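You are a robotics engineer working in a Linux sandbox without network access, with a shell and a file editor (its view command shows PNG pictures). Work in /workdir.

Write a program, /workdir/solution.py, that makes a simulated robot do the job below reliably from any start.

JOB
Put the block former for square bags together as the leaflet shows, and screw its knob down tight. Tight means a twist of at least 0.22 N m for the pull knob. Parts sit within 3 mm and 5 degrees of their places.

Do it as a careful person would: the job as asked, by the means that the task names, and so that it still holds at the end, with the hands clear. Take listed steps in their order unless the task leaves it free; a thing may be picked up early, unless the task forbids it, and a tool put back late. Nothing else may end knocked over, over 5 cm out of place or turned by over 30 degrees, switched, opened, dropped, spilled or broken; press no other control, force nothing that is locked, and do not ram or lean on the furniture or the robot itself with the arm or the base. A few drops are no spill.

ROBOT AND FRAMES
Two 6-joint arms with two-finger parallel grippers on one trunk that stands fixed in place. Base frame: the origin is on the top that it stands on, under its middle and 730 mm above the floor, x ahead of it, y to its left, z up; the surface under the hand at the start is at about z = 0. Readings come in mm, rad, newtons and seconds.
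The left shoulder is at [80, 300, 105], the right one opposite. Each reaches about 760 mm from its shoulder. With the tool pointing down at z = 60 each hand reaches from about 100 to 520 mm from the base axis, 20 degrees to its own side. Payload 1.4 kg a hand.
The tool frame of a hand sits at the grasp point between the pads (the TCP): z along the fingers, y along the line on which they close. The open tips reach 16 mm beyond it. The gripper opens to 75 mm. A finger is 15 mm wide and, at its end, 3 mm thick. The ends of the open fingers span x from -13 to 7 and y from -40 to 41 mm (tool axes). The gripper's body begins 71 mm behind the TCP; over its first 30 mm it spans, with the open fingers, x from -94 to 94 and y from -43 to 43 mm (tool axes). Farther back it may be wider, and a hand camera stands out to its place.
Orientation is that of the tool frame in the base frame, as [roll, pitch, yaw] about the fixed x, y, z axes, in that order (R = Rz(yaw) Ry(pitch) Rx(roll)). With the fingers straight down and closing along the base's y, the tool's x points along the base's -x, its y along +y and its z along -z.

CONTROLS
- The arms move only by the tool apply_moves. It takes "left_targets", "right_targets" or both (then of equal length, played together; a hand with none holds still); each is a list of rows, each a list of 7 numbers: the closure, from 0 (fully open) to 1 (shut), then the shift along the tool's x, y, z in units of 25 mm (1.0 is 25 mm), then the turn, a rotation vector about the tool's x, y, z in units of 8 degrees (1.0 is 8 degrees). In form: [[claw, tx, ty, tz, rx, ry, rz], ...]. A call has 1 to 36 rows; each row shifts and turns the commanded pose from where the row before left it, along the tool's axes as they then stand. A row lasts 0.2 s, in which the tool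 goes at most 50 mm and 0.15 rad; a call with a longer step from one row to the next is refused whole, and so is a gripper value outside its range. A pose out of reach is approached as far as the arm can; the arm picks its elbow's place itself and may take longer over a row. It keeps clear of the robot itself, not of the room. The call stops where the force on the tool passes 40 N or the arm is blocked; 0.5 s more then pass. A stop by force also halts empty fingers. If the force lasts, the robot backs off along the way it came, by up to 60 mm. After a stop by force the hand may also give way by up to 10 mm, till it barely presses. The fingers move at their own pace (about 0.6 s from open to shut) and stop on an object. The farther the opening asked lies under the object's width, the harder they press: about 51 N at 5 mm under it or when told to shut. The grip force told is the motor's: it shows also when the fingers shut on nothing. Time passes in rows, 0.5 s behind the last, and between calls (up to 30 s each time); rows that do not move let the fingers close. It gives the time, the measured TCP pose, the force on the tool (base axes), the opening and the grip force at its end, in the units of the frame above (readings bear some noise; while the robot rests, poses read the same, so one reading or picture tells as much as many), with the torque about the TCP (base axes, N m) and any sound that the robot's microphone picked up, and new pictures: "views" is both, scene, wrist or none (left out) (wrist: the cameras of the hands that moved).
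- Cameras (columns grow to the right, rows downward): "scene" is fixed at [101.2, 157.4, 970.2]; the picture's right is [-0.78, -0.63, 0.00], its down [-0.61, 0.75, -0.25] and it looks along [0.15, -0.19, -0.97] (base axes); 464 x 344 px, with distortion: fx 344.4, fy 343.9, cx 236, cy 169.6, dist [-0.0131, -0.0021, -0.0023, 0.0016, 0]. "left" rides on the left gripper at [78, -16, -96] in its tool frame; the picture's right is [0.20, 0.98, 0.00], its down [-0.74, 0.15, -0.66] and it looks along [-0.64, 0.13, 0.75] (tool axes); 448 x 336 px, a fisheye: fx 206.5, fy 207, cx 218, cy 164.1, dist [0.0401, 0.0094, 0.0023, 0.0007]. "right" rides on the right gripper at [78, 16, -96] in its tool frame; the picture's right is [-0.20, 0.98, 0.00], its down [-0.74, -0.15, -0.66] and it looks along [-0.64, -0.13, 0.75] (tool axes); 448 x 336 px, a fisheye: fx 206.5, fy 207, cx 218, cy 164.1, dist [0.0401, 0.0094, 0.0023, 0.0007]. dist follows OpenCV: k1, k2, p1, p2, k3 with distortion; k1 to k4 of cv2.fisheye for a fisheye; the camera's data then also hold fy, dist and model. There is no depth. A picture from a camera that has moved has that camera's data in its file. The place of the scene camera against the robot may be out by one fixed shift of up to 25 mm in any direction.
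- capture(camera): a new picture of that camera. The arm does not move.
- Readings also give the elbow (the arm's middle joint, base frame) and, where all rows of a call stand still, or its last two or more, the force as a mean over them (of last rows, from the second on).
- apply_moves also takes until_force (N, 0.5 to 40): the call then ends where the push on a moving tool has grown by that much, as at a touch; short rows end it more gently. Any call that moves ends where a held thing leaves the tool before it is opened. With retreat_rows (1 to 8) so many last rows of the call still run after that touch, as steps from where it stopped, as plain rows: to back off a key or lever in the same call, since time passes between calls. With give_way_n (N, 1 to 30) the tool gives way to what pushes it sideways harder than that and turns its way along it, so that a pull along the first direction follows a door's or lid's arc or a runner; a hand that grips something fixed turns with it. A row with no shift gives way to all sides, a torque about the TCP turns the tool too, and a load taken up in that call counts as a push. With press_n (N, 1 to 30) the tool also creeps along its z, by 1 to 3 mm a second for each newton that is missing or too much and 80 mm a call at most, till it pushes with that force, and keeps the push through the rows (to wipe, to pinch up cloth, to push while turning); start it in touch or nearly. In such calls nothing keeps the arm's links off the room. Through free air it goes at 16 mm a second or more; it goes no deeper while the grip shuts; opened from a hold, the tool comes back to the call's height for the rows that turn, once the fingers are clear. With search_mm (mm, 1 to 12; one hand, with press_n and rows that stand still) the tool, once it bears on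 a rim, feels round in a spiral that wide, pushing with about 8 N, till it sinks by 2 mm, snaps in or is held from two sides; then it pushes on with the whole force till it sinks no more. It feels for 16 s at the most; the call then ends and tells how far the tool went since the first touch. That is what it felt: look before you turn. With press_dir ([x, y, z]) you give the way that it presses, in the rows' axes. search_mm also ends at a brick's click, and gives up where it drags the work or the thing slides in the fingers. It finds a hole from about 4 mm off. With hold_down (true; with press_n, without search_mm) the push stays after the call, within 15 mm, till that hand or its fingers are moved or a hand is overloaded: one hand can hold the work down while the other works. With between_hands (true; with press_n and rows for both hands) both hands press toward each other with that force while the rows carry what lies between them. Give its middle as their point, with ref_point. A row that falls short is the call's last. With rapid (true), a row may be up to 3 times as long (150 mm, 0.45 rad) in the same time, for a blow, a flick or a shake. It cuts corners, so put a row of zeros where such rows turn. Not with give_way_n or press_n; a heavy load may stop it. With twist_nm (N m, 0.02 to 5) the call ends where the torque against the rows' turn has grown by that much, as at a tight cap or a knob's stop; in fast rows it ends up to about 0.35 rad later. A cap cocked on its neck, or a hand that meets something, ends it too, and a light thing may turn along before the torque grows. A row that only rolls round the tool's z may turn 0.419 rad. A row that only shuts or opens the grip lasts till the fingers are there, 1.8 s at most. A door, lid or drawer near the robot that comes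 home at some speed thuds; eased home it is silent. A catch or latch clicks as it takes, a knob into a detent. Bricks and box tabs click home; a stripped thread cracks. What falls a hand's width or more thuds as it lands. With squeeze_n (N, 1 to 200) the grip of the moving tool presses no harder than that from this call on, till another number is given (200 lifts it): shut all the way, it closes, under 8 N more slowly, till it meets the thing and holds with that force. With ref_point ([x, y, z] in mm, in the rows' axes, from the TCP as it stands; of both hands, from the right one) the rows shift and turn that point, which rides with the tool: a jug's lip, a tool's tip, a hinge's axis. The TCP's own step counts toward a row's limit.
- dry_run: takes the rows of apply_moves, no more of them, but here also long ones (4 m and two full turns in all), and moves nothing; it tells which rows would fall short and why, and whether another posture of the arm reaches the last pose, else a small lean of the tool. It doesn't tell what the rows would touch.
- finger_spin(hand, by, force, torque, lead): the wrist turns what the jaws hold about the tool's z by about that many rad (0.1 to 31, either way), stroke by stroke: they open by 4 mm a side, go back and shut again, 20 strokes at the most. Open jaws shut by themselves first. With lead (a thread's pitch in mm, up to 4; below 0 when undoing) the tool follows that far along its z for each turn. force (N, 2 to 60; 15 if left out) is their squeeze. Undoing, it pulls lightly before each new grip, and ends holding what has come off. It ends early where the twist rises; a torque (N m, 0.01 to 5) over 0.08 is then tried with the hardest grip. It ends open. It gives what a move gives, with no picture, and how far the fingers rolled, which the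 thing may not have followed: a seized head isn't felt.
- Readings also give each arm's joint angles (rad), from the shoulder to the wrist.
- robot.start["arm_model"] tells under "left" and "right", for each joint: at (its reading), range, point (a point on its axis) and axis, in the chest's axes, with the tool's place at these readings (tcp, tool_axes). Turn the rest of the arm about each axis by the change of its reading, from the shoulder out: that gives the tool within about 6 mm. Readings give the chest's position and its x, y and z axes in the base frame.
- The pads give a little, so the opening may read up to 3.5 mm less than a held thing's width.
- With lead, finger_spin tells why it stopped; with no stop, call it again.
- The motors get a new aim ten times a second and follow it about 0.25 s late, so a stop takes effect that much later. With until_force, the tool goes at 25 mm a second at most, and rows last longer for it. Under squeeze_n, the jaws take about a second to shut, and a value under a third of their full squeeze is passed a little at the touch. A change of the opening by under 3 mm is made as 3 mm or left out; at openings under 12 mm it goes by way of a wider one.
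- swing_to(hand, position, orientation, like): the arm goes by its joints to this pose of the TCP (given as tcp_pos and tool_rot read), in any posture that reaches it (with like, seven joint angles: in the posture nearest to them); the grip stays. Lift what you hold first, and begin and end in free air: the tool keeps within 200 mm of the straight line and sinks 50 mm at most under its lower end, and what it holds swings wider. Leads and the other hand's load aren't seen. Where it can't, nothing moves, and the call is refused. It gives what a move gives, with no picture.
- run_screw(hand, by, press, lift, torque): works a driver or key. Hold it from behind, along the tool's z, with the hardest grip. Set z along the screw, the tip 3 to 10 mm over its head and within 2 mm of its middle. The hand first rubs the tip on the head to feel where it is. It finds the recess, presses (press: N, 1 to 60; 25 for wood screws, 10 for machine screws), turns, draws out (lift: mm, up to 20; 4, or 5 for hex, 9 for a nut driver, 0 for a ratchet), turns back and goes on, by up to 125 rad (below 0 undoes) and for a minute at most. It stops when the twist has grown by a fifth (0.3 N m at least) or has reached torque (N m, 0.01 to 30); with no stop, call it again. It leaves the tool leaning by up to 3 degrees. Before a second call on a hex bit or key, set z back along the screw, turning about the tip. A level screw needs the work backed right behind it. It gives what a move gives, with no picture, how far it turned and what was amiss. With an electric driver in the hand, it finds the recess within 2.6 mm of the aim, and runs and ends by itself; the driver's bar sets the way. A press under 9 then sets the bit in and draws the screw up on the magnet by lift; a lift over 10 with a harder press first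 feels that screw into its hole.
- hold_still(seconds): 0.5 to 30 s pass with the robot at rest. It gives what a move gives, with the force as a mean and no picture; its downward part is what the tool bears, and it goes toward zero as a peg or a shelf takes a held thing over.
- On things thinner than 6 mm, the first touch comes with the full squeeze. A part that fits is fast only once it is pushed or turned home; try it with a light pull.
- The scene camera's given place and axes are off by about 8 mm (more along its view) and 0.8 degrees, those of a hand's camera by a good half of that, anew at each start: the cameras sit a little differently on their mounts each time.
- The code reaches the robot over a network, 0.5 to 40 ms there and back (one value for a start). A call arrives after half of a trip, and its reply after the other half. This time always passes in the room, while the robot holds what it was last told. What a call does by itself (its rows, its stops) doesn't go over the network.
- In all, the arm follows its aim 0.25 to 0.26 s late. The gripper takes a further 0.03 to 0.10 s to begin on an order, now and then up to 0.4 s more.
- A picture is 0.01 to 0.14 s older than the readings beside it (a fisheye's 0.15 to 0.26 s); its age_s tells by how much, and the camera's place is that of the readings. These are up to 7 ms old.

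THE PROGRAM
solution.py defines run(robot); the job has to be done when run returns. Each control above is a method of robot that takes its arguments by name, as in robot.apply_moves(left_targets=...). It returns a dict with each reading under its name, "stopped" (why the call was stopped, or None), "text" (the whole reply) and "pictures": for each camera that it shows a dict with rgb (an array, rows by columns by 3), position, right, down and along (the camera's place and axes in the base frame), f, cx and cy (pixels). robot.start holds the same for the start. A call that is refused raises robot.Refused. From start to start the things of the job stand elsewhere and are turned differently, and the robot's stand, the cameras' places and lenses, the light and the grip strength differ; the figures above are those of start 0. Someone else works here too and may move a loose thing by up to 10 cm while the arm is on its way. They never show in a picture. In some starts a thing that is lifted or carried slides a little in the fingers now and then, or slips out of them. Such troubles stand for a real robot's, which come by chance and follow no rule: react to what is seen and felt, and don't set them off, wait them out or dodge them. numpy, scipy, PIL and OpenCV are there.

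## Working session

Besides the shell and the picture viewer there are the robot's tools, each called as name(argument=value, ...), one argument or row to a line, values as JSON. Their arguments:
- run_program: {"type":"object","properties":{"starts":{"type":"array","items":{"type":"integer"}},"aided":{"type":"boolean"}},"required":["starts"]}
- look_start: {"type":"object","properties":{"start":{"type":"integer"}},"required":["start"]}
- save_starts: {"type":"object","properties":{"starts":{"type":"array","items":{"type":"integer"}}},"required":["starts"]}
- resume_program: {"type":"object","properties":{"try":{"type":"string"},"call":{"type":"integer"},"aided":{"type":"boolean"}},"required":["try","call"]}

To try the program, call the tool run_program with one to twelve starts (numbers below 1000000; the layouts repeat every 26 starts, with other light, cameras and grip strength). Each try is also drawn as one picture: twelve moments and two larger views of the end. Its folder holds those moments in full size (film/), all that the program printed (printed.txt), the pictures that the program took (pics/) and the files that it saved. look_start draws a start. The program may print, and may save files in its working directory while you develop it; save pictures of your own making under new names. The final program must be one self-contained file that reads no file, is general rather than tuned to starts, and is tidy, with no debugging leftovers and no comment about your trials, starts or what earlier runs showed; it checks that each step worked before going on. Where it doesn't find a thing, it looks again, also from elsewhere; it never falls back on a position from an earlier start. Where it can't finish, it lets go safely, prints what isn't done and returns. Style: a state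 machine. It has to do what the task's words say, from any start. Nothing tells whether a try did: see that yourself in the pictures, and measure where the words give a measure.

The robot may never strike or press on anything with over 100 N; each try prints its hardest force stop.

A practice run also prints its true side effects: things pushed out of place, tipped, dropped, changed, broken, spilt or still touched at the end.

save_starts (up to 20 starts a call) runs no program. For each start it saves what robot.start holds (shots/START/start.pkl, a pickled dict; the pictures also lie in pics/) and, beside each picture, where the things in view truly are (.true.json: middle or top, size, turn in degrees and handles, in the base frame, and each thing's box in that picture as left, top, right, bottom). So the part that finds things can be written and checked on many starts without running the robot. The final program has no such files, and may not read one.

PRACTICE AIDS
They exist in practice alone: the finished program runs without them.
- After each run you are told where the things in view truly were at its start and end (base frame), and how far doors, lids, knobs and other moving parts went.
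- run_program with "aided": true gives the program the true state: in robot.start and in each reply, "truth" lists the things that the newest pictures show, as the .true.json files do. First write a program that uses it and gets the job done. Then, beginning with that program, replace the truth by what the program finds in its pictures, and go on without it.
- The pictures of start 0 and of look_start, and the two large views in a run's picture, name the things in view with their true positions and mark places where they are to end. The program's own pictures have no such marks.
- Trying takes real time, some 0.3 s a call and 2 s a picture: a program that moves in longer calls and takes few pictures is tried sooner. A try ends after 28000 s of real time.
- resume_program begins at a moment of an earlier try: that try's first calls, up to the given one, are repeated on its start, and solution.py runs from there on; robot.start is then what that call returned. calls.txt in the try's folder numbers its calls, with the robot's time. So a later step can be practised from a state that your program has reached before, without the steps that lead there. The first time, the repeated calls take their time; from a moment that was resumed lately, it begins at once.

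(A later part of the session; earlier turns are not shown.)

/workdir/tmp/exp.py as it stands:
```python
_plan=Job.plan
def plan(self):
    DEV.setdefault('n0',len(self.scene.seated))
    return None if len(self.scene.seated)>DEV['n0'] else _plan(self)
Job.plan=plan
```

```bash
cd /workdir && cat src/j_job.py
```

```text
# ----------------------------------------------------------------------------
# The job, as a state machine: each state does one thing, checks it and names the next
# ----------------------------------------------------------------------------
# Postures (bearing, radius, height, lean, roll) from which the hand cameras look over the table;
# the first ones are high and turned inward, so they are safe before anything is known of the room
FIRST_VIEWS = [(5, 230, 335, 42), (45, 230, 335, 42)]
MORE_VIEWS = [(35, 230, 280, 30), (60, 190, 190, 10, 30), (10, 200, 205, 14), (-10, 230, 280, 30),
              (-35, 200, 205, 14), (-20, 200, 190, 15, 80), (-35, 230, 335, 42)]
PARKING = [(-35, 230, 335, 42), (-25, 190, 335, 42), (-10, 180, 335, 42), (5, 180, 335, 42)]
SEARCH_POINTS = np.array([(x, y, 20.0) for x in (130, 310, 490) for y in (-440, -220, 0, 220, 440)])
MOST_TROUBLES, MOST_MOVES = 24, 60
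# mm over the rim at which a part is lined up, and where to aim (along, aside) after each miss
GAP = 4.5
AIMS = np.array([(0, 0), (0, 0), (0, 1.1), (0, -1.1), (1.1, 0), (-0.9, 0)])
# mm by which a dovetail is held outward as it enters, so that the blocks' faces clear each other,
# and the inward step, foot first, that leaves no play between them in the end
DOVETAILED, OUTWARD = ('filler', 'gusset'), 1.2
INWARD = np.array([-3.5, 0, 0, 0, 1.5 * DEG, 0])
# mm by which the held core seems nearer to the camera than it is
CORE_ALLOWANCE = 1.2
# mm aside, mm up and degrees by which a part may be off before it is put home again
TOLERANCE = np.array([2.4, 2.8, 3.5])
# mm by which the knob comes down in a turn, and the most steps of 6 degrees in one stroke
THREAD_PITCH, STROKE = 1.25, 24
KNOB_GRIP, KNOB_OPENING = aimed((0, 0, 25), 0.0, 16 * DEG), 56.0
# N m: what the wrist reads while the knob runs free, and the twist beyond that which is aimed for
IDLE_TWIST, TIGHT_TWIST = 0.12, 0.42


class Job:
    def __init__(self, robot):
        self.rig = Rig(robot)
        self.scene = Scene(self.rig)
        self.planner = Planner(self.scene)
        self.move, self.arm, self.part = None, self.rig.arms[0], None
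        self.troubles = self.moves = self.misses = self.vain_searches = 0
        self.refits, self.askew, self.inspected = collections.Counter(), {}, False
        self.focus, self.eyes = np.array([300.0, 0.0, 20.0]), []
        self.seat_turn, self.grip, self.wound, self.twist = np.eye(4), KNOB_GRIP, 0.0, 0.0

    def run(self, state):
        while state:
            state = self.step(state)
        self.report()

    def step(self, state):
        try:
            return state()
        except (Trouble, ValueError, LookupError, cv2.error) as trouble:
            print(f'{state.__name__}: {trouble}')
            self.troubles += 1
            if state == self.abandon:
                return None
            return self.recover if self.troubles < MOST_TROUBLES + 4 else self.abandon

    def report(self):
        scene = self.scene
        undone = [f'the {name} is not in place' for name in scene.free_seats()]
        undone += [f'the {name} does not sit right' for name in scene.seated if self.askew.get(name)]
        if self.twist < TIGHT_TWIST or scene.misfit('knob')[1] > 3:
            undone.append('the knob is not screwed down tight')
        print('Not done: ' + '; '.join(undone) if undone else
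              f'The former is put together, and its knob is tight with {self.twist:.2f} N m.')

    # Moving about
    def travel(self, arm, goal):
        if arm.chain.slack(goal) < -0.25:
            raise Trouble(f'a pose is out of reach for the {arm.side} arm')
        goal = np.clip(goal, *(arm.chain.limits + (0.01, -0.01)).T)
        arm.get_in_step()
        path = Room(self.scene, arm).route(goal)
        path[-1] = goal + arm.lead_for(goal - ([arm.joints] + path)[-2])
        arm.follow([joints for joints in path for _ in range(2)], pace=24.0 if arm.load else 30.0)

    def park(self, arm):
        postures = np.array([arm.posture(*posture) for posture in PARKING])
        gaps = Room(self.scene, arm, with_other=False).clearance(postures, arm.opening)[:, 0]
        goal = postures[np.minimum(gaps, 1.5 * MARGIN).argmax()]
        if np.abs(goal - arm.joints).max() > 0.15:
            self.travel(arm, goal)

    def back_off(self, arm):
        """Draw the hand back along its fingers, as far as there is room behind it."""
        tool = arm.tool()
        path = np.nan_to_num([arm.eased(tool @ shift(z=-back)) for back in (0, NEAR / 2, NEAR, HOVER)])
        gaps = Room(self.scene, arm, []).clearance(path, arm.opening)[:, 0]
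        free = np.cumprod((arm.chain.slack(path) > 0) & (gaps > min(gaps[0], 10) - 3)).astype(bool)
        if free[1]:
            arm.follow(list(path[free][1:] + arm.lead.mean(0)), pace=16.0)

    def look_at(self, target):
        """A search in a close picture of a point, taken from where none was taken lately."""
        options = []
        for distances in ((230, 300), (380, 450)):
            for arm in self.rig.seeing:
                for joints, eye in zip(*Room(self.scene, arm, with_other=False).viewpoints(target, distances)):
                    novelty = min([length(eye - other) for other in self.eyes[-8:]] + [220])
                    options.append((novelty - 0.1 * length((joints - arm.joints) * JOINT_TRAVEL), arm, joints, eye))
            if options:
                break
        if not options:
            return None
        _, arm, joints, eye = max(options, key=lambda option: option[0])
        self.eyes.append(eye)
        self.park(arm.other)
        self.travel(arm, joints)
        sight = self.scene.look(arm, search=True)
        self.scene.map_table([sight])
        return sight

    def best_turn(self, frame, rise=LIFT):
        """Of the poses that the part's symmetry makes equal, the one that suits the grasp, and whether it is free."""
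        part, grasp = self.part, self.move.grasp
        room = Room(self.scene, self.arm, [other for other in self.scene.parts if other is not part], with_other=False)
        frames, costs = frame @ alike(part.kind), grasp_costs(room, part.kind, frame, [grasp], rise).ravel()
        if np.isinf(costs.min()):
            tools = frames @ grasp.tool
            return frames[(self.arm.slack(tools) - tools[:, 2, 2]).argmax()], False
        return frames[costs.argmin()], True

    # Finding the parts
    def survey(self):
        """Rise, check each camera against its fingers, and find the leaflet, the wall and the first parts."""
        scene = self.scene
        scene.sights = [Sight(arm, self.rig.robot.start['pictures'][arm.side]) for arm in self.rig.seeing]
        scene.find_leaflet(anew=True)
        for arm in self.rig.arms:
            tool = arm.tool()
            heights = np.linspace(15, FIRST_VIEWS[0][2] - tool[2, 3], 9)
            arm.follow([arm.eased(shift(z=height) @ tool) for height in heights] + [arm.posture(*FIRST_VIEWS[0])])
        for arm in self.rig.seeing:
            for view in FIRST_VIEWS:
                arm.follow([arm.posture(*view)])
                scene.sights.append(Sight(arm, arm.picture()))
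            arm.follow([arm.posture(*PARKING[-1])])
            arm.checked = any(scene.measure_mount(sight) for sight in scene.sights[::-1] if sight.arm is arm)
        scene.find_leaflet(anew=True)
        for sight in scene.sights:
            scene.study(sight)
        scene.find_leaflet()
        scene.map_table(scene.sights)
        return self.look_around

    def look_around(self):
        scene = self.scene
        for arm in self.rig.seeing:
            self.park(arm.other)
            for view in MORE_VIEWS:
                goal = arm.posture(*view)
                if arm.chain.slack(goal) > 0.02 and Room(scene, arm).clearance(goal[None], arm.opening)[0, 0] > MARGIN:
                    self.travel(arm, goal)
                    scene.sights.append(scene.look(arm, search=True))
                    scene.find_wall()
        scene.map_table(scene.sights)
        scene.sights = []
        return self.plan

    def seek(self):
        """Look over the table piece by piece, from where things went wrong outward, till no part is missing."""
        self.scene.shaken = self.scene.puzzled = True
        self.vain_searches += 1
        for target in sorted(SEARCH_POINTS, key=lambda point: length(point - self.focus)):
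            if self.look_at(target) and not self.scene.missing():
                self.vain_searches = 0
                break
        return self.plan

    def inspect(self):
        """Before the cover goes on: see from two sides how the blocks stand on the sole."""
        self.scene.jostle(1.5, 1.0)
        for side in (50, -50):
            self.look_at(carry(self.planner.site, (side, 0, 30)))
        self.inspected = True
        return self.plan

    # Deciding what to do next
    def plan(self):
        scene, planner = self.scene, self.planner
        wanted = [SEATS[name].kind for name in scene.free_seats()]
        self.part, self.misses, self.moves = scene.seated.get('knob'), 0, self.moves + 1
        if self.twist >= TIGHT_TWIST or self.troubles >= MOST_TROUBLES or self.moves > MOST_MOVES:
            return self.finish
        if not wanted:
            return self.reach_knob
        for name in ['cover'] if 'cover' in scene.seated else scene.seated:
            self.askew[name] = (scene.misfit(name) > (3, 3, 5)).any()
        if scene.missing() and self.vain_searches < (1 if scene.loose(wanted[0]) else 3):
            return self.seek
        if not scene.loose(wanted[0]):
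            print(f'a {wanted[0]} is nowhere to be found')
            return self.finish
        if scene.seated:
            planner.site = scene.seated['sole'].frame
        elif planner.site is None:
            planner.choose_site()
        if wanted[0] == 'cover' and not self.inspected:
            return self.inspect
        self.move = self.refit(wanted[0]) or planner.next_move(wanted[0])
        if not self.move:
            raise Trouble(f'the {wanted[0]} cannot be taken')
        self.arm, self.part = self.move.arm, self.move.part
        if isinstance(self.move, Shove):
            print(f'the {self.arm.side} hand shoves the {self.part.kind} into the open')
            return self.shove
        goal = 'its seat' if self.move.seat else 'a free spot'
        print(f'the {self.arm.side} hand takes the {self.part.kind} to {goal}')
        return self.approach

    def refit(self, next_kind):
        """The move that puts a part home again, if one of the last to go in does not sit right."""
        for name in list(self.scene.seated)[1:][-2 if next_kind == 'cover' else -1:]:
            allowed = TOLERANCE * (1 if next_kind in ('cover', 'knob') else (2.5, 1, 2.5))
            if (self.scene.misfit(name) > allowed).any() and self.refits[name] < 2:
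                print(f'the {name} does not sit right')
                self.refits[name] += 1
                return self.planner.refit(name)
        return None

    # Taking a part
    def approach(self):
        arm, part, grasp = self.arm, self.part, self.move.grasp
        self.park(arm.other)
        arm.set_opening(grasp.opening)
        part.frame = planned = self.best_turn(part.frame)[0]
        self.travel(arm, arm.eased(planned @ grasp.tool @ shift(z=-HOVER)))
        part.nearest = np.inf
        sight = self.scene.look(arm, search=True)
        if part not in self.scene.parts:
            self.focus = part.middle()
            return self.plan
        if part.sight is not sight:
            raise Trouble(f'the {part.kind} is not seen where it should be')
        moved = step_between(planned, part.frame)
        in_place = length(moved[:3]) < 20 and length(moved[3:]) < 18 * DEG
        if in_place and self.best_turn(part.frame)[1] and arm.can_reach(part.frame @ grasp.tool):
            return self.grasp
        self.planner.shun(self.move, 3.0 * in_place)
        return self.plan

    def grasp(self):
        arm, part, grasp = self.arm, self.part, self.move.grasp
        was_seated = part.seat is not None
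        arm.creep([part.frame @ grasp.tool @ shift(z=-back) for back in (NEAR + 15, NEAR)], pace=10.0)
        if self.scene.look(arm) is not part.sight:
            raise Trouble(f'the {part.kind} is no longer seen')
        goal = part.frame @ grasp.tool
        if not arm.creep([goal @ shift(z=-back) for back in (26, 15, 6, 0)], give=7.0):
            raise Trouble(f'the hand met something on its way to the {part.kind}')
        arm.set_opening(0.0)
        if not -5.0 < arm.opening - grasp.width < 4.0:
            raise Trouble(f'the jaws did not shut on the {part.kind} as they should')
        self.scene.take(part, arm, grasp.tool[:3, 3])
        tool = arm.tool()
        arm.creep([shift(z=height) @ tool for height in (14, 28)], learning=0.01, pace=8.0)
        self.check_load()
        if self.move.seat in (None, 'sole'):
            return self.set_down
        self.seat_turn = np.eye(4)
        frame = self.seat_frame()
        if was_seated:
            self.seat_turn = inverse(frame) @ most_like(part.kind, frame, part.where())
            return self.insert if self.has_entered() else self.try_again
        self.seat_turn = inverse(frame) @ self.best_turn(frame, SEATS[self.move.seat].slide + 12)[0]
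        return self.bring

    def check_load(self):
        sight = self.scene.look(self.arm)
        if sight is not self.part.sight:
            raise Trouble(f'the {self.part.kind} is not seen in the hand')
        if length(step_between(inverse(self.part.frame), self.move.grasp.tool)[3:]) > 25 * DEG:
            raise Trouble(f'the {self.part.kind} has swung round in the hand')
        return sight

    # Setting a part down on the table
    def set_down(self):
        arm, part = self.arm, self.part
        spot, free = self.best_turn(self.planner.site if self.move.seat else self.move.spot)
        self.planner.tried_spots.append(spot[:2, 3])
        if not free:
            return self.put_away
        self.travel(arm, arm.eased(shift(z=28) @ spot @ inverse(part.frame)))
        self.scene.look(arm)
        goal = spot @ inverse(part.frame)
        arm.creep([shift(z=height) @ goal for height in (16, 9, 3)], give=10.0, learning=0.008)
        arm.creep([shift(z=-3) @ goal], learning=0.0)
        return self.release

    def release(self):
        arm, part, name = self.arm, self.part, self.move.seat
        arm.relax()
        left = abs(part.where()[2, 3] - SEATS[name].place[2, 3]) if name else 0.0
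        arm.set_opening(self.move.grasp.opening)
        self.scene.let_go(arm, name)
        if name:
            self.scene.jostle(3.0, 2.0)
            self.rig.belief.fade(part.slot, 1, spread_of((0, 0, left / 2 if SEATS[name].anchor else 0), 0))
            self.inspected = name in ('cover', 'knob')
            self.planner.start_afresh()
        self.back_off(arm)
        if self.scene.look(arm, search=not name) is not part.sight:
            raise Trouble(f'the {part.kind} is not seen where it was put')
        return self.plan

    # Fitting a part into its seat
    def seat_frame(self, squared=0.0):
        """The seat as the neighbouring part offers it, or (squared 1) where it belongs on the sole."""
        seat, seated = SEATS[self.move.seat], self.scene.seated
        frame = seated[seat.anchor].frame @ inverse(SEATS[seat.anchor].place) @ seat.place
        place = most_like(seat.kind, seated['sole'].frame @ seat.place, frame)
        step = step_between(frame, place) * (0, 1, 0, 0, 0, 1) + INWARD * (seat.kind in DOVETAILED)
        return frame @ nudge(squared * step)

    def over_seat(self, height, offset=(0.0, 0.0), squared=0.0):
        """The tool pose that holds the part this far over its seat, and this far along and aside."""
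        return self.seat_frame(squared) @ shift(*offset, height) @ self.seat_turn @ inverse(self.part.frame)

    def aim(self):
        kind, toward_camera = self.part.kind, (self.seat_turn @ inverse(self.part.frame))[:2, 0]
        if kind in DOVETAILED:
            return AIMS[self.misses] + (OUTWARD, 0)
        return 1.4 * AIMS[self.misses] + CORE_ALLOWANCE * toward_camera * (kind == 'core')

    def bring(self):
        """Hold the part beside its seat, where one picture shows both."""
        arm, seat = self.arm, SEATS[self.move.seat]
        room = Room(self.scene, arm)

        def ease(offset):
            joints = np.nan_to_num(arm.solve(self.over_seat(seat.slide + 12, offset)))
            gap = room.clearance(joints[None], arm.opening, self.part)[0, 0]
            return min(arm.chain.slack(joints), 0.15) + min(gap, 15) / 100

        beside = max((0, 60.0), (0, -60.0), key=ease)
        self.scene.jostle(1.5, 1.0)
        sights = []
        for height in (seat.slide + 30, seat.slide + 12):
            self.travel(arm, arm.eased(self.over_seat(height, beside)))
            sights.append(self.check_load())
        if not any(map(self.scene.former_in, sights)):
            raise Trouble('the former is not seen where it should be')
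        arm.creep([self.over_seat(seat.slide + 26, offset) for offset in (beside, self.aim())], pace=14.0)
        return self.align

    def align(self):
        arm, seat = self.arm, SEATS[self.move.seat]
        arm.creep([self.over_seat(seat.slide + 14, self.aim())])
        for _ in range(6):
            arm.settle(self.over_seat(seat.slide + GAP, self.aim()), 0.5, self.foot())
            if self.check_load().former_missed:
                return self.try_again
            if arm.miss(self.over_seat(seat.slide + GAP, self.aim()), self.foot()) < 0.8:
                break
        return self.start_thread if seat.kind == 'knob' else self.insert

    def foot(self):
        """The middle of the held part's lower end, in the tool frame."""
        return (self.part.frame @ inverse(self.seat_turn))[:3, 3]

    def height_left(self):
        return carry(self.arm.tool(), self.foot())[2] - SEATS[self.move.seat].place[2, 3]

    def has_entered(self):
        """Whether the held part is down in its guide, and neither on its rim nor beside it."""
        if self.move.seat in (None, 'sole'):
            return False
        seat, held = SEATS[self.move.seat], inverse(self.seat_frame()) @ self.part.where() @ inverse(self.seat_turn)
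        beside = length(carry(held, seat.slide / 2 * UP)[:2]) > (6.3 if seat.kind in DOVETAILED else 12)
        return not beside and held[2, 3] < seat.slide - (-1 if seat.kind == 'knob' else 12)

    def insert(self):
        """Feel the part in, slide it down, and on the way steer it to its place on the sole."""
        arm, seat, foot = self.arm, SEATS[self.move.seat], self.foot()
        entry = seat.slide - np.array([2, 7, 12, 18])
        heights = [*entry[entry > 5], *np.arange(entry[-1] - 13, 8, -13.0), 3, -2, -7]
        depths = [seat.slide - height for height in heights if height < self.height_left() + 2]
        poses = [self.over_seat(seat.slide - depth, self.aim() * np.interp(depth, (8, 25), (1, 0)),
                                np.interp(depth / seat.slide, (0.25, 0.8), (0, 1))) for depth in depths]
        lead, feeling = arm.lead.copy(), sum(depth <= 18 for depth in depths)
        if not feeling or arm.creep(poses[:feeling], foot, 4.0, 0.001, 2.0):
            arm.creep(poses[feeling:], foot, 5.0, 0.002)
        if 4 < self.height_left() < seat.slide - 8:
            arm.relax()
            tool, left = arm.tool(), self.height_left()
            arm.creep([shift(z=-drop) @ tool for drop in np.linspace(6, left + 6, int(left / 10) + 2)], foot, 8.0, 0.0)
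        arm.lead[:] = lead
        if self.height_left() < seat.slide - 12:
            self.scene.jostle(2.0, 1.5)
            self.scene.look(arm)
        return self.release if self.has_entered() else self.try_again

    def try_again(self):
        self.misses += 1
        tool, rise = self.arm.tool(), max(SEATS[self.move.seat].slide - self.height_left(), 0) + 10
        self.arm.creep([shift(z=height) @ tool for height in np.arange(rise, 0, -18)[::-1]])
        self.scene.jostle(3.0, 2.0)
        if self.misses >= len(AIMS):
            raise Trouble(f'the {self.part.kind} does not go in')
        return self.bring

    # Screwing the knob down
    def on_knob(self, angle, height=None):
        """The tool pose that holds the knob, turned by this angle about the stud."""
        if height is None:
            height = max(SEATS['knob'].slide - 0.5 - THREAD_PITCH * self.wound / (2 * np.pi), 0)
        return self.seat_frame() @ upright(0, 0, angle, height) @ self.seat_turn @ self.grip

    def knob_angle(self):
        return yaw_of(inverse(self.seat_frame()) @ self.arm.tool() @ inverse(self.seat_turn @ self.grip))

    def strokes(self, arm):
        """The clockwise strokes, as runs of angles, that an arm can make with ease."""
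        angles = np.arange(360, -360, -6) * DEG
        joints = np.nan_to_num(arm.solve(np.array([self.on_knob(angle) for angle in angles])))
        gaps = Room(self.scene, arm, self.scene.loose(), with_other=False).clearance(joints, KNOB_OPENING)[:, 0]
        able = (arm.chain.slack(joints) > 0.09) & (gaps > 10) & (not arm.dazzled)
        runs = np.split(np.arange(len(able)), np.flatnonzero(np.diff(able)) + 1)
        return [angles[run] for run in runs if able[run[0]]]

    def longest_stroke(self):
        options = [(arm, run) for arm in (self.arm, self.arm.other) for run in self.strokes(arm) if len(run) > 5]
        if not options:
            raise Trouble('the knob cannot be turned where the former stands')
        return max(options, key=lambda option: min(len(option[1]), STROKE))

    def swing(self):
        """The middle part of the stroke in which the hand now is."""
        now = self.knob_angle()
        run = min(self.strokes(self.arm), key=lambda run: np.abs(run - now).min(), default=np.array([now]))
        spare = max(len(run) - STROKE, 0) // 2
        return run[spare:len(run) - spare]

    def start_thread(self):
        """Set the knob on the stud and turn it; if the thread has taken, it holds against a light pull."""
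        arm, top, aim = self.arm, SEATS['knob'].slide, pose(self.seat_frame()[:3, :2] @ self.aim())
        self.grip, self.wound = inverse(self.part.frame), 0.0
        arm.creep([aim @ self.on_knob(0, top + gap) for gap in (2, -1, -3)], learning=0.001, pace=2.0)
        angles = np.linspace(0, min(self.swing()[-1], -20 * DEG), 12)
        arm.sweep([aim @ self.on_knob(angle, top - 1) for angle in angles], push=4.0)
        arm.relax()
        before = arm.tool()
        arm.creep([shift(z=7) @ before], learning=0.0)
        if arm.tool()[2, 3] - before[2, 3] > 4.0:
            return self.try_again
        arm.creep([before], learning=0.0)
        self.let_knob_go()
        self.scene.let_go(arm, 'knob')
        self.grip, self.wound = KNOB_GRIP, -angles[-1]
        return self.wind

    def reach_knob(self):
        """Come back, with open jaws, to the knob that stands on the stud."""
        self.grip = KNOB_GRIP
        self.arm, angles = self.longest_stroke()
        arm, angle = self.arm, angles[len(angles) // 2]
        self.park(arm.other)
        arm.set_opening(KNOB_OPENING)
        self.travel(arm, arm.eased(self.on_knob(angle) @ shift(z=-HOVER)))
        self.scene.jostle(3.0, 3.0)
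        if not self.scene.former_in(self.scene.look(arm)):
            raise Trouble('the former is not seen where it should be')
        if not arm.creep([self.on_knob(angle) @ shift(z=-back) for back in (NEAR, 20, 10, 2)], give=7.0):
            raise Trouble('the hand met something on its way to the knob')
        return self.wind

    def let_knob_go(self):
        self.arm.relax()
        self.arm.set_opening(KNOB_OPENING)
        self.arm.get_in_step()

    def grip_knob(self, angle):
        """Swing the open jaws back round the knob, see where the former now stands, and shut them."""
        arm = self.arm
        now = angle - (angle - self.knob_angle() + 1) % (2 * np.pi) + 1
        arm.sweep([shift(z=2) @ self.on_knob(each) for each in np.linspace(now, angle, 14)])
        self.scene.jostle(2.0, 3.0)
        if not self.scene.former_in(self.scene.look(arm)):
            raise Trouble('the former is not seen under the hand')
        arm.settle(self.on_knob(angle), 1.5, np.zeros(3))
        arm.set_opening(0.0)
        if abs(arm.opening - self.move.grasp.width) > 3:
            raise Trouble('the jaws did not shut on the knob')

    def wind(self):
        """One stroke of the knob, bearing down in the last turns; a growing twist means that it is home."""
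        arm, angles = self.arm, self.swing()
        push = np.interp(self.wound / (2 * np.pi), (2, 4), (3.0, 13.0))
        if len(angles) <= min(len(self.longest_stroke()[1]), STROKE) / 2:
            self.back_off(arm)
            return self.reach_knob
        self.grip_knob(angles[0])
        try:
            for run, options in ((angles[:3], {}), (angles[2:], {'twist_nm': 0.14})):
                arm.sweep([self.on_knob(angle) for angle in run], push, **options)
                snug = arm.twist > IDLE_TWIST + 0.14
                if snug:
                    break
        except Stopped:
            snug = True
        self.wound += max(abs(wrap(angles[0] - self.knob_angle())), 15 * DEG)
        self.let_knob_go()
        if self.wound > 2 * np.pi * (SEATS['knob'].slide / THREAD_PITCH + 4):
            raise Trouble('the knob turns without coming down')
        return self.tighten if snug else self.wind

    def tighten(self):
        """Bearing down keeps the former from turning along until the twist is high enough."""
        arm, angles = self.arm, self.swing()
        angle, push = angles[len(angles) // 3], 10.0
        self.grip_knob(angle)
        for count in range(12):
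            arm.sweep([self.on_knob(angle - step * DEG) for step in range(4)], push)
            angle -= 3 * DEG
            if arm.twist > IDLE_TWIST + TIGHT_TWIST or count > 3 and arm.twist < IDLE_TWIST + 0.08:
                break
            push = min(push + 2.5, 25.0)
        self.twist = arm.twist - IDLE_TWIST
        self.let_knob_go()
        if self.twist < TIGHT_TWIST:
            return self.wind
        self.back_off(arm)
        self.scene.jostle(2.0, 3.0)
        self.scene.look(arm)
        return self.finish

    # When something has gone wrong
    def recover(self):
        """Find out whether the hand still holds its part, and get it free of things."""
        arm, part = self.arm, self.part
        self.scene.shaken = True
        arm.get_in_step()
        if not part:
            return self.seek
        self.planner.shun(self.move, 3.0)
        if arm.load:
            arm.set_opening(0.0)
            if arm.opening > max(self.move.grasp.width - 8, 1.5):
                return self.release if self.has_entered() else self.put_away
            print(f'the {part.kind} has slipped out of the hand')
            self.scene.let_go(arm)
            if self.scene.seated and footprint_gap(FORMER, self.scene.seated['sole'].frame, part.middle()) < 5:
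                self.scene.forget(part)
        arm.relax()
        arm.set_opening(self.move.grasp.opening)
        self.back_off(arm)
        return self.review

    def shove(self):
        """Set the shut fingers down behind a part and push it over the table."""
        arm, part, travel = self.arm, self.part, self.move.travel
        before = self.look_at(part.middle())
        self.park(arm.other)
        arm.set_opening(0.0)
        self.travel(arm, arm.eased(shift(z=HOVER) @ part.frame @ self.move.grasp.tool))
        if self.scene.look(arm) is not part.sight and (not before or before is not part.sight):
            raise Trouble(f'the {part.kind} is not seen where it should be')
        start, way = part.frame @ self.move.grasp.tool, travel / length(travel)
        if not arm.creep([shift(z=height) @ start for height in (50, 30, 15, 5, 0)], give=7.0):
            raise Trouble(f'the hand met something on its way behind the {part.kind}')
        arm.creep([pose(share * (travel + SHOVE_RUN_UP * way)) @ start for share in np.arange(1, 7) / 6], give=10.0)
        tool = arm.tool()
        part.frame = at_rest(part.kind, pose(tool[:3, 3] - start[:3, 3] - SHOVE_RUN_UP * way) @ part.frame)
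        self.rig.belief.fade(part.slot, 0, doubt_on_table(15, 15))
        arm.creep([pose(height * UP - 8 * way) @ tool for height in (5, 40, HOVER)])
        return self.review

    def put_away(self):
        self.move = self.planner.put_away(self.part, self.arm, self.move.grasp)
        self.arm.creep([shift(z=15) @ self.arm.tool()])
        return self.set_down

    def review(self):
        """Look from several sides at where the part should be; if it is not seen there, it is not there."""
        scene, part, seen = self.scene, self.part, False
        self.focus = part.middle()
        if scene.seated:
            scene.jostle(3.0, 2.0)
        for _ in range(4):
            sight = self.look_at(self.focus)
            seen |= sight is not None and part.sight is sight
            if not scene.missing() and (seen or part not in scene.parts):
                break
        if not seen:
            scene.forget(part)
        return self.plan

    def abandon(self):
        """Nothing else works: lower what the hand holds until it bears, and let go."""
        arm, tool = self.arm, self.arm.tool()
        if arm.load and tool[2, 3] > 25:
            arm.creep([shift(z=-drop) @ tool for drop in np.arange(8, tool[2, 3] - 15, 8)], give=6.0)
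        arm.relax()
        arm.set_opening(FULL_OPENING)
        self.back_off(arm)

    def finish(self):
        for arm in (self.arm, self.arm.other):
            self.park(arm)


def run(robot):
    job = Job(robot)
    job.run(job.survey)
```

```bash
cd /workdir && cp tmp/exp.py tmp/exp_stop.py && : > tmp/exp.py && cp -r src tmp/src_052 && python3 tmp/build.py && awk 'length>120' solution.py | wc -l && cp solution.py tmp/solution_v4.py && cat src/a_geometry.py src/e_belief.py src/f_arm.py
```

```text
2609 lines, longest 120
0
import collections
import functools
import itertools

import cv2
import numpy as np
from scipy.sparse.csgraph import dijkstra
from scipy.spatial import ConvexHull
from scipy.spatial.distance import cdist
from scipy.spatial.transform import Rotation

# ----------------------------------------------------------------------------
# Rigid poses, as 4 x 4 matrices in mm
# ----------------------------------------------------------------------------
DEG = np.pi / 180
UP = np.array([0.0, 0.0, 1.0])


def rotation(vector):
    angle = np.sqrt(vector[0] ** 2 + vector[1] ** 2 + vector[2] ** 2)
    if angle < 1e-12:
        return np.eye(3)
    x, y, z = np.asarray(vector) / angle
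    cross = np.array([[0, -z, y], [z, 0, -x], [-y, x, 0]])
    return np.eye(3) + np.sin(angle) * cross + (1 - np.cos(angle)) * cross @ cross


def rotation_vector(matrix):
    axis = 0.5 * np.array([matrix[2, 1] - matrix[1, 2], matrix[0, 2] - matrix[2, 0],
                           matrix[1, 0] - matrix[0, 1]])
    sine, cosine = np.sqrt(axis @ axis), 0.5 * (np.trace(matrix) - 1)
    if cosine < -0.99:
        return Rotation.from_matrix(matrix).as_rotvec()
    return axis if sine < 1e-9 else axis * np.arctan2(sine, cosine) / sine


def pose(position=(0, 0, 0), matrix=None):
    result = np.eye(4)
    result[:3, 3] = position
    if matrix is not None:
        result[:3, :3] = matrix
    return result


def shift(x=0.0, y=0.0, z=0.0):
    return pose((x, y, z))


def turn(x=0.0, y=0.0, z=0.0):
    return pose(matrix=rotation((x, y, z)))


def upright(x, y, yaw, z=0.0):
    return pose((x, y, z), rotation((0, 0, yaw)))


def inverse(frame):
    return pose(-frame[:3, :3].T @ frame[:3, 3], frame[:3, :3].T)


def carry(frame, points):
    """Points taken into a frame, or one point into each of several frames."""
    return np.asarray(points) @ frame[..., :3, :3].swapaxes(-1, -2) + frame[..., :3, 3]


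def nudge(step):
    """The pose of a small step: three shifts, then a rotation vector."""
    return pose(step[:3], rotation(step[3:]))


def step_between(first, second):
    """The step, in the axes of the first pose, that leads to the second."""
    relative = inverse(first) @ second
    return np.r_[relative[:3, 3], rotation_vector(relative[:3, :3])]


def yaw_of(frame):
    return np.arctan2(frame[1, 0], frame[0, 0])


def wrap(angle, period=2 * np.pi):
    return (angle + period / 2) % period - period / 2


def length(vector):
    return float(np.linalg.norm(vector))


def spun(frame, centre, angle, axis=UP):
    """The pose after a turn about an axis through a point."""
    return pose(centre) @ pose(matrix=rotation(angle * axis)) @ pose(-centre) @ frame
# ----------------------------------------------------------------------------
# One Kalman filter over the arms' calibration errors and the parts' poses
# ----------------------------------------------------------------------------
class Belief:
    """Holds the covariance; each owner keeps its own values and takes corrections."""

    def __init__(self):
        self.spread = np.zeros((0, 0))
        self.owners = []

    def enrol(self, owner, sigma):
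        owner.slot = np.arange(len(self.spread), len(self.spread) + len(sigma))
        self.spread = np.pad(self.spread, (0, len(sigma)))
        self.owners.append(owner)
        self.fade(owner.slot, 0, sigma)

    def fade(self, slot, keep, sigma):
        """Keep only a share of what is known of some values, and add this much doubt."""
        self.spread[slot] *= keep
        self.spread[:, slot] *= keep
        self.spread[slot, slot] += np.square(sigma)

    def tie(self, slot, other, slopes, sigma):
        """From now on some values follow others, within this much play."""
        self.spread[slot] = slopes @ self.spread[other]
        self.spread[:, slot] = self.spread[:, other] @ slopes.T
        self.spread[np.ix_(slot, slot)] += sigma @ sigma.T

    def foresee(self, slopes):
        return slopes @ self.spread @ slopes.T

    def update(self, slopes, information, pull):
        """Take in a measured pose, given by its information matrix and its pull on the foreseen one."""
        gain = self.spread @ slopes.T @ np.linalg.inv(np.eye(6) + information @ self.foresee(slopes))
        step = gain @ pull
        self.spread -= gain @ information @ slopes @ self.spread
        self.spread = (self.spread + self.spread.T) / 2
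        for owner in self.owners:
            owner.correct(step[owner.slot])
# ----------------------------------------------------------------------------
# An arm: where it truly is, what room it takes, and how it is moved
# ----------------------------------------------------------------------------
class Trouble(Exception):
    """A step did not work out."""


class Stopped(Trouble):
    """The robot ended a move early."""


def spread_of(mm, degrees):
    return np.r_[np.broadcast_to(mm, 3), np.broadcast_to(degrees, 3) * DEG]


STAND, OFFSET, SAG, DRIFT, MOUNT = (slice(6 * index, 6 * index + 6) for index in range(5))
ARM_DOUBT = np.r_[spread_of(4.0, 0.8), np.full(6, 1.4 * DEG), np.array([0, 0.1, 0.3, 1.2, 2.0, 0]) * DEG,
                  spread_of(0.7, 0.22), spread_of((2.6, 2.8, 4.8), 0.4)]
# Per joint, in rad: how far the command has to lead it either way, the least move that it makes
# cleanly, and the error that is not worth a move; then by how many rows it trails the shoulder
FRICTION_LEAD = np.array([[-5, -13, -20, -14, -12, -9], [5, 11, 7, 10, 12, 9]]) * 1e-3
RUN_UP = np.array([14, 14, 25, 25, 20, 20]) * 1e-3
JOINT_TOLERANCE = np.array([1.0, 1.5, 1.5, 1.5, 1.5, 5.0]) * 1e-3
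SLOWNESS = np.array([0, 0, 0, 0.5, 0.4, 0.4])
STIFFNESS = np.array([80, 80, 80, 20, 20, 20])


@functools.lru_cache(maxsize=None)
def hand_balls(side, opening):
    """Balls (x, y, z, radius) that cover the hand, fingers first."""
    balls = []
    for sign, z in itertools.product((1, -1), (14, 7, 0, -10, -22, -36, -54)):
        radius = np.interp(-z, (-14, 14, 56), (2.0, 3.6, 12.5))
        front, back = 7 - radius, np.interp(-z, (-16, 33, 56), (-6, -41, -60)) + radius
        for x in np.linspace(back, front, 3 if z > -15 else 4):
            balls.append((x, sign * (opening / 2 + radius), z, radius))
    balls += [(x, y, -80, 17) for x in (-82, -56, -30, -4) for y in (-38, -13, 13, 38)]
    toward = -16 if side == 'left' else 16
    balls += [(-44, 0, -112, 36), (10, 0, -112, 16), (35, toward / 3, -112, 15), (58, toward / 2, -112, 16),
              (85, toward, -105, 25)]
    return np.array(balls, float)


class Arm:
    def __init__(self, rig, side):
        start = rig.robot.start
        self.rig, self.side = rig, side
        self.inward = -1 if side == 'left' else 1
        self.chain = Chain(start['arm_model'][side], np.array(start['chest position']))
        self.read(start)
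        self.command, self.in_step = self.told_tool, False
        self.cast = colour_cast(start['pictures'][side]['rgb'])
        self.dazzled = np.mean(start['pictures'][side]['rgb'].min(2) > 245) > 0.4
        self.told_mount = inverse(self.told_tool) @ Picture(start['pictures'][side], self.cast).told_pose
        self.errors, self.checked = np.zeros(len(ARM_DOUBT)), False
        self.looked_from = self.joints
        self.leads = collections.defaultdict(FRICTION_LEAD.copy)
        self.closure, self.load = 0.0, None
        rig.belief.enrol(self, ARM_DOUBT)

    def read(self, reply):
        turned_by = Rotation.from_euler('xyz', reply[self.side + '_tool_rot']).as_matrix()
        self.told_tool = pose(reply[self.side + '_tcp_pos'], turned_by)
        self.joints = self.chain.solve(self.told_tool)
        self.opening, self.twist = reply[self.side + '_opening'], reply[self.side + '_moment'][2]
        self.told_joints = list(reply[self.side + '_joint angles'])

    def correct(self, step):
        self.errors += step

    # Where it truly is
    def stand(self):
        return pose(self.chain.base) @ nudge(self.errors[STAND]) @ pose(-self.chain.base)

    def bend(self, joints):
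        return self.errors[OFFSET] + self.errors[SAG] * self.chain.gravity(joints)

    def tool(self, joints=None):
        joints = self.joints if joints is None else joints
        return self.stand() @ self.chain.forward(joints + self.bend(joints)) @ nudge(self.errors[DRIFT])

    def mount(self):
        return self.told_mount @ nudge(self.errors[MOUNT])

    def solve(self, tools):
        """The joint readings at which the tool truly stands in these poses."""
        true = self.chain.solve(inverse(self.stand()) @ tools @ inverse(nudge(self.errors[DRIFT])))
        return true - self.bend(true - self.bend(true))

    def slack(self, tools):
        return self.chain.slack(self.solve(tools))

    def eased(self, tool):
        """Joints for a pose, leaning it outward as little as the joints' ranges call for."""
        outward = tool[:3, 3] - self.chain.base
        axis = np.cross(outward, UP) / length(outward[:2])
        joints = self.solve(np.array([spun(tool, tool[:3, 3], lean * DEG, axis) for lean in range(0, 62, 2)]))
        return joints[np.minimum(self.chain.slack(joints), 0.06).argmax()]

    def posture(self, bearing, radius, height, lean, roll=0.0):
        """Joints for a pose given round the arm's base; bearing and roll count toward the other arm."""
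        heading = self.inward * bearing * DEG
        spot = self.chain.base + (radius * np.cos(heading), radius * np.sin(heading), height)
        return self.solve(aimed(spot, heading + self.inward * roll * DEG, lean * DEG))

    def balls(self, joints, opening, load=None):
        """Centres and radii of balls that cover hand, load, wrist and forearm, for a batch of joints."""
        (_, elbow, hinge, wrist), swung, axes = self.chain.frames(joints + self.bend(joints))
        hand = hand_balls(self.side, round(opening))
        if load is not None:
            points = carry(load.frame, load.shape.points[::len(load.shape.points) // 70])
            hand = np.vstack([hand, np.c_[points, np.ones(len(points))]])
        centres = wrist[:, None] + (hand[:, :3] + self.chain.reach) @ axes.transpose(0, 2, 1)
        links = [wrist, wrist + 58 * swung[..., 0], *np.linspace(hinge, elbow, 5)]
        centres = np.concatenate([centres, np.stack(links, 1)], 1)
        return carry(self.stand(), centres), np.r_[hand[:, 3], np.full(len(links), 46.0)]

    # How it is moved
    @property
    def lead(self):
        return self.leads[self.load and self.load.kind]

    def lead_for(self, way):
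        return np.where(way > 0, self.lead[1], self.lead[0])

    def waypoints(self, start, end, pace):
        """A straight line in joint space, cut into rows."""
        marks = self.chain.forward(np.linspace(start, end, 9))
        steps = np.array([step_between(a, b) for a, b in zip(marks, marks[1:])])
        count = 8 * max(np.linalg.norm(steps[:, :3], axis=1).max() / pace,
                        np.linalg.norm(steps[:, 3:], axis=1).max() / min(0.12, pace / 200))
        return list(np.linspace(start, end, max(1, int(np.ceil(count))) + 1)[1:])

    def row(self, step=np.zeros(6)):
        return [float(value) for value in np.r_[self.closure, step[:3] / 25, step[3:] / (8 * DEG)]]

    def send(self, rows, **options):
        for first in range(0, len(rows), 36):
            reply = self.rig.call('apply_moves', **{self.side + '_targets': rows[first:first + 36]}, **options)
            if reply['stopped'] or 'out of reach' in reply['text']:
                self.command, self.in_step = self.told_tool, False
                raise Stopped(f"the {self.side} arm stopped: {reply['stopped'] or 'out of reach'}")
        return reply

    def follow(self, path, pace=30.0, **options):
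        """Take the command through these joint angles, with the slow wrist joints a little ahead."""
        marks = [self.chain.solve(self.command)]
        for joints in path + path[-1:]:
            marks += self.waypoints(marks[-1], joints, pace)
        ahead = marks[1:] + SLOWNESS * np.clip(np.diff(marks, axis=0), -0.03, 0.03)
        low, high = self.chain.limits.T
        rows = []
        for tool in self.chain.forward(np.clip(ahead, low + 0.01, high - 0.01)):
            rows.append(self.row(step_between(self.command, tool)))
            self.command = tool
        return self.send(rows, **options)

    def glide(self, goal, way, learning, pace, run_up=None):
        """Command each joint as far beyond its goal as friction held it back before; way 0 leaves it at rest."""
        resting = (self.chain.solve(self.command) + self.joints + self.lead.mean(0)) / 2
        path = [] if run_up is None else [goal - run_up + self.lead_for(each) for each in (-way, -way, way)]
        self.follow([np.where(way == 0, resting, joints) for joints in path + [goal + self.lead_for(way)]], pace)
        self.lead[(way > 0).astype(int), np.arange(6)] += np.clip(goal - self.joints, -learning, learning) * (way != 0)
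        np.clip(self.lead, FRICTION_LEAD - 0.05, FRICTION_LEAD + 0.05, out=self.lead)

    def miss(self, goal, point):
        """How far, in mm, a point of the tool is from its goal; height and turn count for less."""
        tool = self.tool()
        off = carry(tool, point) - carry(goal, point)
        return max(length(off[:2]), abs(off[2]) / 2, length(step_between(tool, goal)[3:]) / DEG / 1.5)

    def settle(self, goal, tolerance, point):
        """Come down to a pose exactly: joints stick, so each try repeats the same short run from above."""
        joints = self.solve(goal)
        if self.chain.slack(joints) < 0.005:
            raise Trouble(f'a pose is out of reach for the {self.side} arm')
        run_up = 4 * (joints - self.solve(shift(z=2.5) @ goal))
        way = np.where(run_up < 0, -1, 1)
        for attempt in range(9):
            miss = self.miss(goal, point)
            if miss < tolerance * (1 + attempt / 8):
                return
            if miss > 6 and attempt > 2:
                self.lead[:] = FRICTION_LEAD
                raise Trouble(f'the {self.side} arm does not come to rest where it should')
            wrong = np.abs(joints - self.joints) > JOINT_TOLERANCE
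            wrong[1:4] = True
            self.glide(joints, way * wrong, 0.02, 6.0, way * np.maximum(np.abs(run_up), RUN_UP))

    def creep(self, poses, point=np.zeros(3), give=np.inf, learning=0.004, pace=6.0):
        """Go through poses one by one; False if something held the hand back by more than it may give."""
        course = carry(poses[-1], point) - carry(self.tool(), point)
        before = self.joints
        for goal in poses:
            joints = self.eased(goal)
            step, error = joints - before, joints - self.joints
            way = np.where(np.abs(step) > 0.005, np.sign(step), np.sign(error) * (np.abs(error) > 0.005))
            self.glide(joints, way, learning, pace)
            before = joints
            if (carry(goal, point) - carry(self.tool(), point)) @ course > give * length(course):
                return False
        return True

    def sweep(self, poses, push=0.0, **options):
        """Go through closely spaced poses in one run, pushing straight down with so many newtons."""
        joints = self.solve(np.array(poses))
        if not (self.chain.slack(joints) > 0).all():
            raise Trouble(f'a pose is out of reach for the {self.side} arm')
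        heights = self.chain.forward(joints[-1] + 1e-3 * np.eye(7, 6))[:, 2, 3]
        way = np.clip(np.gradient(joints, axis=0) / 0.004, -1, 1)
        friction = self.lead.mean(0) + way * (self.lead[1] - self.lead[0]) / 2
        self.follow(list(joints + friction - push * (heights[:6] - heights[6]) / STIFFNESS)[1:], 24.0, **options)

    def can_reach(self, tool):
        """Ask the robot whether it would go straight to a pose, or shy away from its own body."""
        row = self.row(step_between(self.command, self.chain.forward(self.solve(tool))))
        return 'fall short' not in self.rig.robot.dry_run(**{self.side + '_targets': [row]})['text']

    def relax(self):
        """Stop pushing against whatever the hand has met."""
        self.follow([self.joints + self.lead.mean(0)])

    def set_opening(self, opening, **options):
        self.closure = 1 - opening / FULL_OPENING
        self.send([self.row()] * 2, **options)

    def picture(self):
        return self.send([self.row()], views='wrist')['pictures'][self.side]

    def get_in_step(self):
        """After a stop the command is only roughly known; in free air, set it anew."""
        if not self.in_step:
            angles = Rotation.from_matrix(self.told_tool[:3, :3]).as_euler('xyz')
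            self.command, self.in_step = self.told_tool, True
            self.rig.call('swing_to', hand=self.side, position=self.command[:3, 3].tolist(),
                          orientation=angles.tolist(), like=self.told_joints)


class Rig:
    def __init__(self, robot):
        self.robot, self.belief = robot, Belief()
        self.arms = [Arm(self, side) for side in ('left', 'right')]
        self.arms[0].other, self.arms[1].other = self.arms[::-1]
        self.seeing = [arm for arm in self.arms if not arm.dazzled]

    def call(self, control, **arguments):
        try:
            reply = getattr(self.robot, control)(**arguments)
        except self.robot.Refused as refusal:
            raise Trouble(f'{control} was refused: {refusal}') from refusal
        for arm in self.arms:
            arm.read(reply)
        return reply
```

```bash
cd /workdir && cat src/h_room.py; cat tmp/sm.py; ls tmp | head -100 | tr '\n' ' '
```

```text
# ----------------------------------------------------------------------------
# Keeping clear of things, and finding a way between them
# ----------------------------------------------------------------------------
MARGIN = 22.0
JOINT_TRAVEL = np.array([350, 400, 300, 170, 170, 110])
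POST = box((-36, -36, 0), (36, 36, 1000))
POST_FOOT_RADIUS, ARM_FOOT_RADIUS = 53.0, 68.0
WALL = box((-3000, -10, -3000), (3000, 3000, 3000))


def leaflet_planes(margin):
    planes = LEAFLET.planes[0].copy()
    planes[:, 3] -= margin + 35 * np.abs(planes[:, 0])
    return np.vstack([planes, (0, 0, 1, -LEAFLET_RIDGE[2] - 12)])


class Room:
    """What one arm has to keep clear of: convex bodies, the table, the arms' feet and, if asked, the other arm."""

    def __init__(self, scene, arm, parts=None, extra=(), with_other=True):
        self.scene, self.arm = scene, arm
        if parts is None:
            parts = [part for part in scene.parts if part.holder is not arm]
            parts += [Part(SEATS[name].kind, place) for name, place in scene.doubtful_seats()]
        bodies = [planes @ inverse(part.where()) for part in parts for planes in part.shape.boxes]
        strays = np.array([each.errors[STAND][:3] * (1, 1, 0) for each in scene.rig.arms])
        feet, post = strays + [each.chain.base for each in scene.rig.arms], strays.mean(0)
        bodies += [box(foot - MOUNTING_PLATE, foot + MOUNTING_PLATE) for foot in feet] + [POST @ pose(-post)]
        bodies += [leaflet_planes(scene.leaflet_margin) @ inverse(scene.leaflet), WALL @ inverse(scene.wall), *extra]
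        self.planes = np.array(bodies, np.float32).transpose(1, 0, 2).reshape(-1, 4)
        self.balls = np.array([(*foot[:2], z, ARM_FOOT_RADIUS) for foot in feet for z in (15, 60, 105)]
                              + [(*post[:2], z, POST_FOOT_RADIUS) for z in (10, 40, 70)])
        if with_other:
            centres, radii = arm.other.balls(arm.other.joints[None], arm.other.opening)
            self.balls = np.vstack([self.balls, np.c_[centres[0], radii + 8]])

    def gaps(self, centres, radii):
        """The distance of each ball from the nearest body."""
        flat = centres.reshape(-1, 3).astype(np.float32)
        gaps = (self.planes[:, :3] @ flat.T + self.planes[:, 3:]).reshape(6, -1, len(flat)).max(0).min(0)
        gaps = np.minimum(gaps, np.where(self.scene.clutter_at(flat), flat[:, 2] - CLUTTER_HEIGHT, np.inf))
        gaps = np.minimum(gaps, (cdist(self.balls[:, :3], flat) - self.balls[:, 3:]).min(0))
        return gaps.reshape(centres.shape[:-1]) - radii

    def clearance(self, joints, opening, load=None):
        """For each set of joints: the gap to the nearest thing, and the height of the lowest point."""
        result = []
        for batch in np.array_split(joints, len(joints) // 300 + 1):
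            centres, radii = self.arm.balls(batch, opening, load)
            heights = centres[..., 2] - radii
            gaps = np.minimum(self.gaps(centres, radii).min(1), heights[:, radii > 14].min(1))
            result.append(np.stack([gaps, heights.min(1)], 1))
        return np.vstack(result)

    def viewpoints(self, target, distances):
        """The joints at which the hand's camera has a free view of a point, and the camera's places."""
        arm, tools, eyes = self.arm, [], []
        for heading, lean, distance in itertools.product(range(-150, 181, 30), (5, 20, 35), distances):
            tool = aimed((0, 0, 0), heading * DEG, lean * DEG)
            eyes.append(target - distance * aimed((0, 0, 0), heading * DEG, (lean + 20) * DEG)[:3, 2])
            tools.append(pose(eyes[-1] - carry(tool, arm.mount()[:3, 3])) @ tool)
        joints, eyes = np.nan_to_num(arm.solve(np.array(tools))), np.array(eyes)
        in_sight = self.gaps(np.linspace(eyes, 0.35 * eyes + 0.65 * target, 8), 0).min(0) > 0
        free = (arm.chain.slack(joints) > 0.08) & (self.clearance(joints, arm.opening) > (MARGIN, 110)).all(1)
        return joints[free & in_sight], eyes[free & in_sight]

    def route(self, goal):
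        """Postures that lead to the goal, over the parts' tops if that can be done."""
        arm = self.arm
        nodes = [arm.joints, goal]
        for tool in arm.tool(arm.joints), arm.tool(goal):
            inward = (arm.chain.base - tool[:3, 3]) * (1, 1, 0) / length((arm.chain.base - tool[:3, 3])[:2])
            nodes += [arm.eased(pose(up * UP + back * inward) @ tool)
                      for up in (40, 90, 150, 200) for back in (0, up / 2)]
        nodes += [arm.posture(bearing, radius, height, lean) for bearing in range(-80, 101, 20)
                  for radius, height, lean in ((200, 265, 30), (320, 265, 32), (200, 350, 45), (420, 270, 45))]
        dice = np.random.default_rng(0)
        strewn = list(arm.joints + dice.random((600, 6)) * (goal - arm.joints) + dice.normal(0, 0.4, (600, 6)))
        for height, margin, more in ((STUD_TOP + 12, MARGIN, []), (50, MARGIN, []), (20, MARGIN / 2, []),
                                     (20, MARGIN / 2, strewn)):
            usable = nodes[:2] + [node for node in nodes[2:] + more if arm.chain.slack(node) > 0.03]
            path = self.shortest_way(np.array(usable), np.array([margin, height]))
            if path:
                return path
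        raise Trouble(f'there is no free way for the {arm.side} arm')

    def shortest_way(self, nodes, wanted):
        """The wanted gap and height have to be kept, except close to the two ends, where less is there."""
        arm = self.arm
        ends = self.clearance(nodes[:2], arm.opening, arm.load) - (1.5, 4)
        spots = arm.chain.forward(nodes[:2])[:, :3, 3]

        def free(joints):
            away = cdist(arm.chain.forward(joints)[:, :3, 3], spots)[..., None]
            needed = np.minimum(wanted, (ends + away * (0.15, 0.45)).min(1))
            return (self.clearance(joints, arm.opening, arm.load) >= needed).all(1)

        nodes = nodes[free(nodes)]
        costs, checked = cdist(nodes * JOINT_TRAVEL, nodes * JOINT_TRAVEL) + 30, set()
        while True:
            distances, previous = dijkstra(costs, indices=0, return_predecessors=True)
            if np.isinf(distances[1]):
                return None
            path = [1]
            while path[0]:
                path.insert(0, previous[path[0]])
            for edge in set(zip(path, path[1:])) - checked:
                if free(np.linspace(*nodes[list(edge)], int(costs[edge] / 14) + 2)).all():
                    checked.add(edge)
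                else:
                    costs[edge] = costs[edge[::-1]] = np.inf
            if checked.issuperset(zip(path, path[1:])):
                return list(nodes[path[1:]])
import sys,re,glob
for run in sorted(sum([glob.glob('/workdir/runs/%s*'%a) for a in sys.argv[1:]],[])):
    out=[];n=0;miss=0;tight=0
    for l in open(run+'/log.txt'):
        l=l.rstrip();m=re.match(r'\[(\d+) t\d+\] +(.*)',l)
        if not m:out.append(l[:150]);continue
        c,t=m[1],m[2]
        if t.startswith('>> the') and 'takes' in t:
            w=t.split();out.append('%s:%s%s%s'%(c,w[2][0],w[6][:3].upper(),'' if 'seat' in t else '~'))
        elif 'INJECTED' in t:out.append('DROP')
        elif ': dropped' in t or 'has slipped out' in t:pass
        elif 'held thing left' in t and t.startswith('>>'):out.append('SLIP')
        elif t.startswith('>>'):out.append('\n   %s %s'%(c,t[3:130].replace('the commanded pose is now the measured one','')))
        elif t.startswith('REPLY') and 'thud' not in t and 'torque grew' not in t and 'held thing left' not in t:out.append('\n   %s %s'%(c,t[:140]))
        elif t.startswith(('REACH','CRASH')):out.append('\n   %s %s'%(c,t[:300]))
        elif t=='STATE try_again':out.append('miss')
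        elif t=='STATE tighten':out.append('T')
        elif t=='STATE wind':n+=1
        elif t.startswith(('STATE seek','STATE reach_knob','STATE put_away','STATE abandon')):out.append(t[6:])
        elif t.startswith('real'):out.append('(%s, %d strokes)'%(t,n))
    print('==',run.split('/')[-1],' '.join(out))
a.png al.py b.png build.py cb.py cb2.py cls.py col.pkl col.py cov.py dev_stub.py dims.pkl drift.py dry.py dry2.py dry3.py dry4.py dry5.py e1.py e2.py e3.py e4.py ed.py ends.py exp.py exp_drop.py exp_knob.py exp_stop.py expo.py feas.py feas2.py ff.py fing.py finger.pkl fingfit.py fingfit2.py fits.pkl fr.py gaps.py idle.py ins.py ins2.py ins3.png ins3.py ins4.py ins5.py j1.py j2.py jl.py kdbg.py kfit.py kn.py kn2.py lay.png lay.py layouts.pkl ldbg.py lg.py lrect.py m.jpg m.png m0.png m1.png m2.png miss.py miss2.py near.py o1.txt o2.txt p_c.png p_d.png p_de.png plan.py plan2.py prop.py q.py res.py resume.txt rp.py s0.png sc.py slips.py sm.py solution_v1.py solution_v2.py solution_v3.py solution_v4.py src_023 src_028 src_031 src_033 src_036 src_043 src_046 src_047 src_052 surv.out surv.py sw.py t.py 
```

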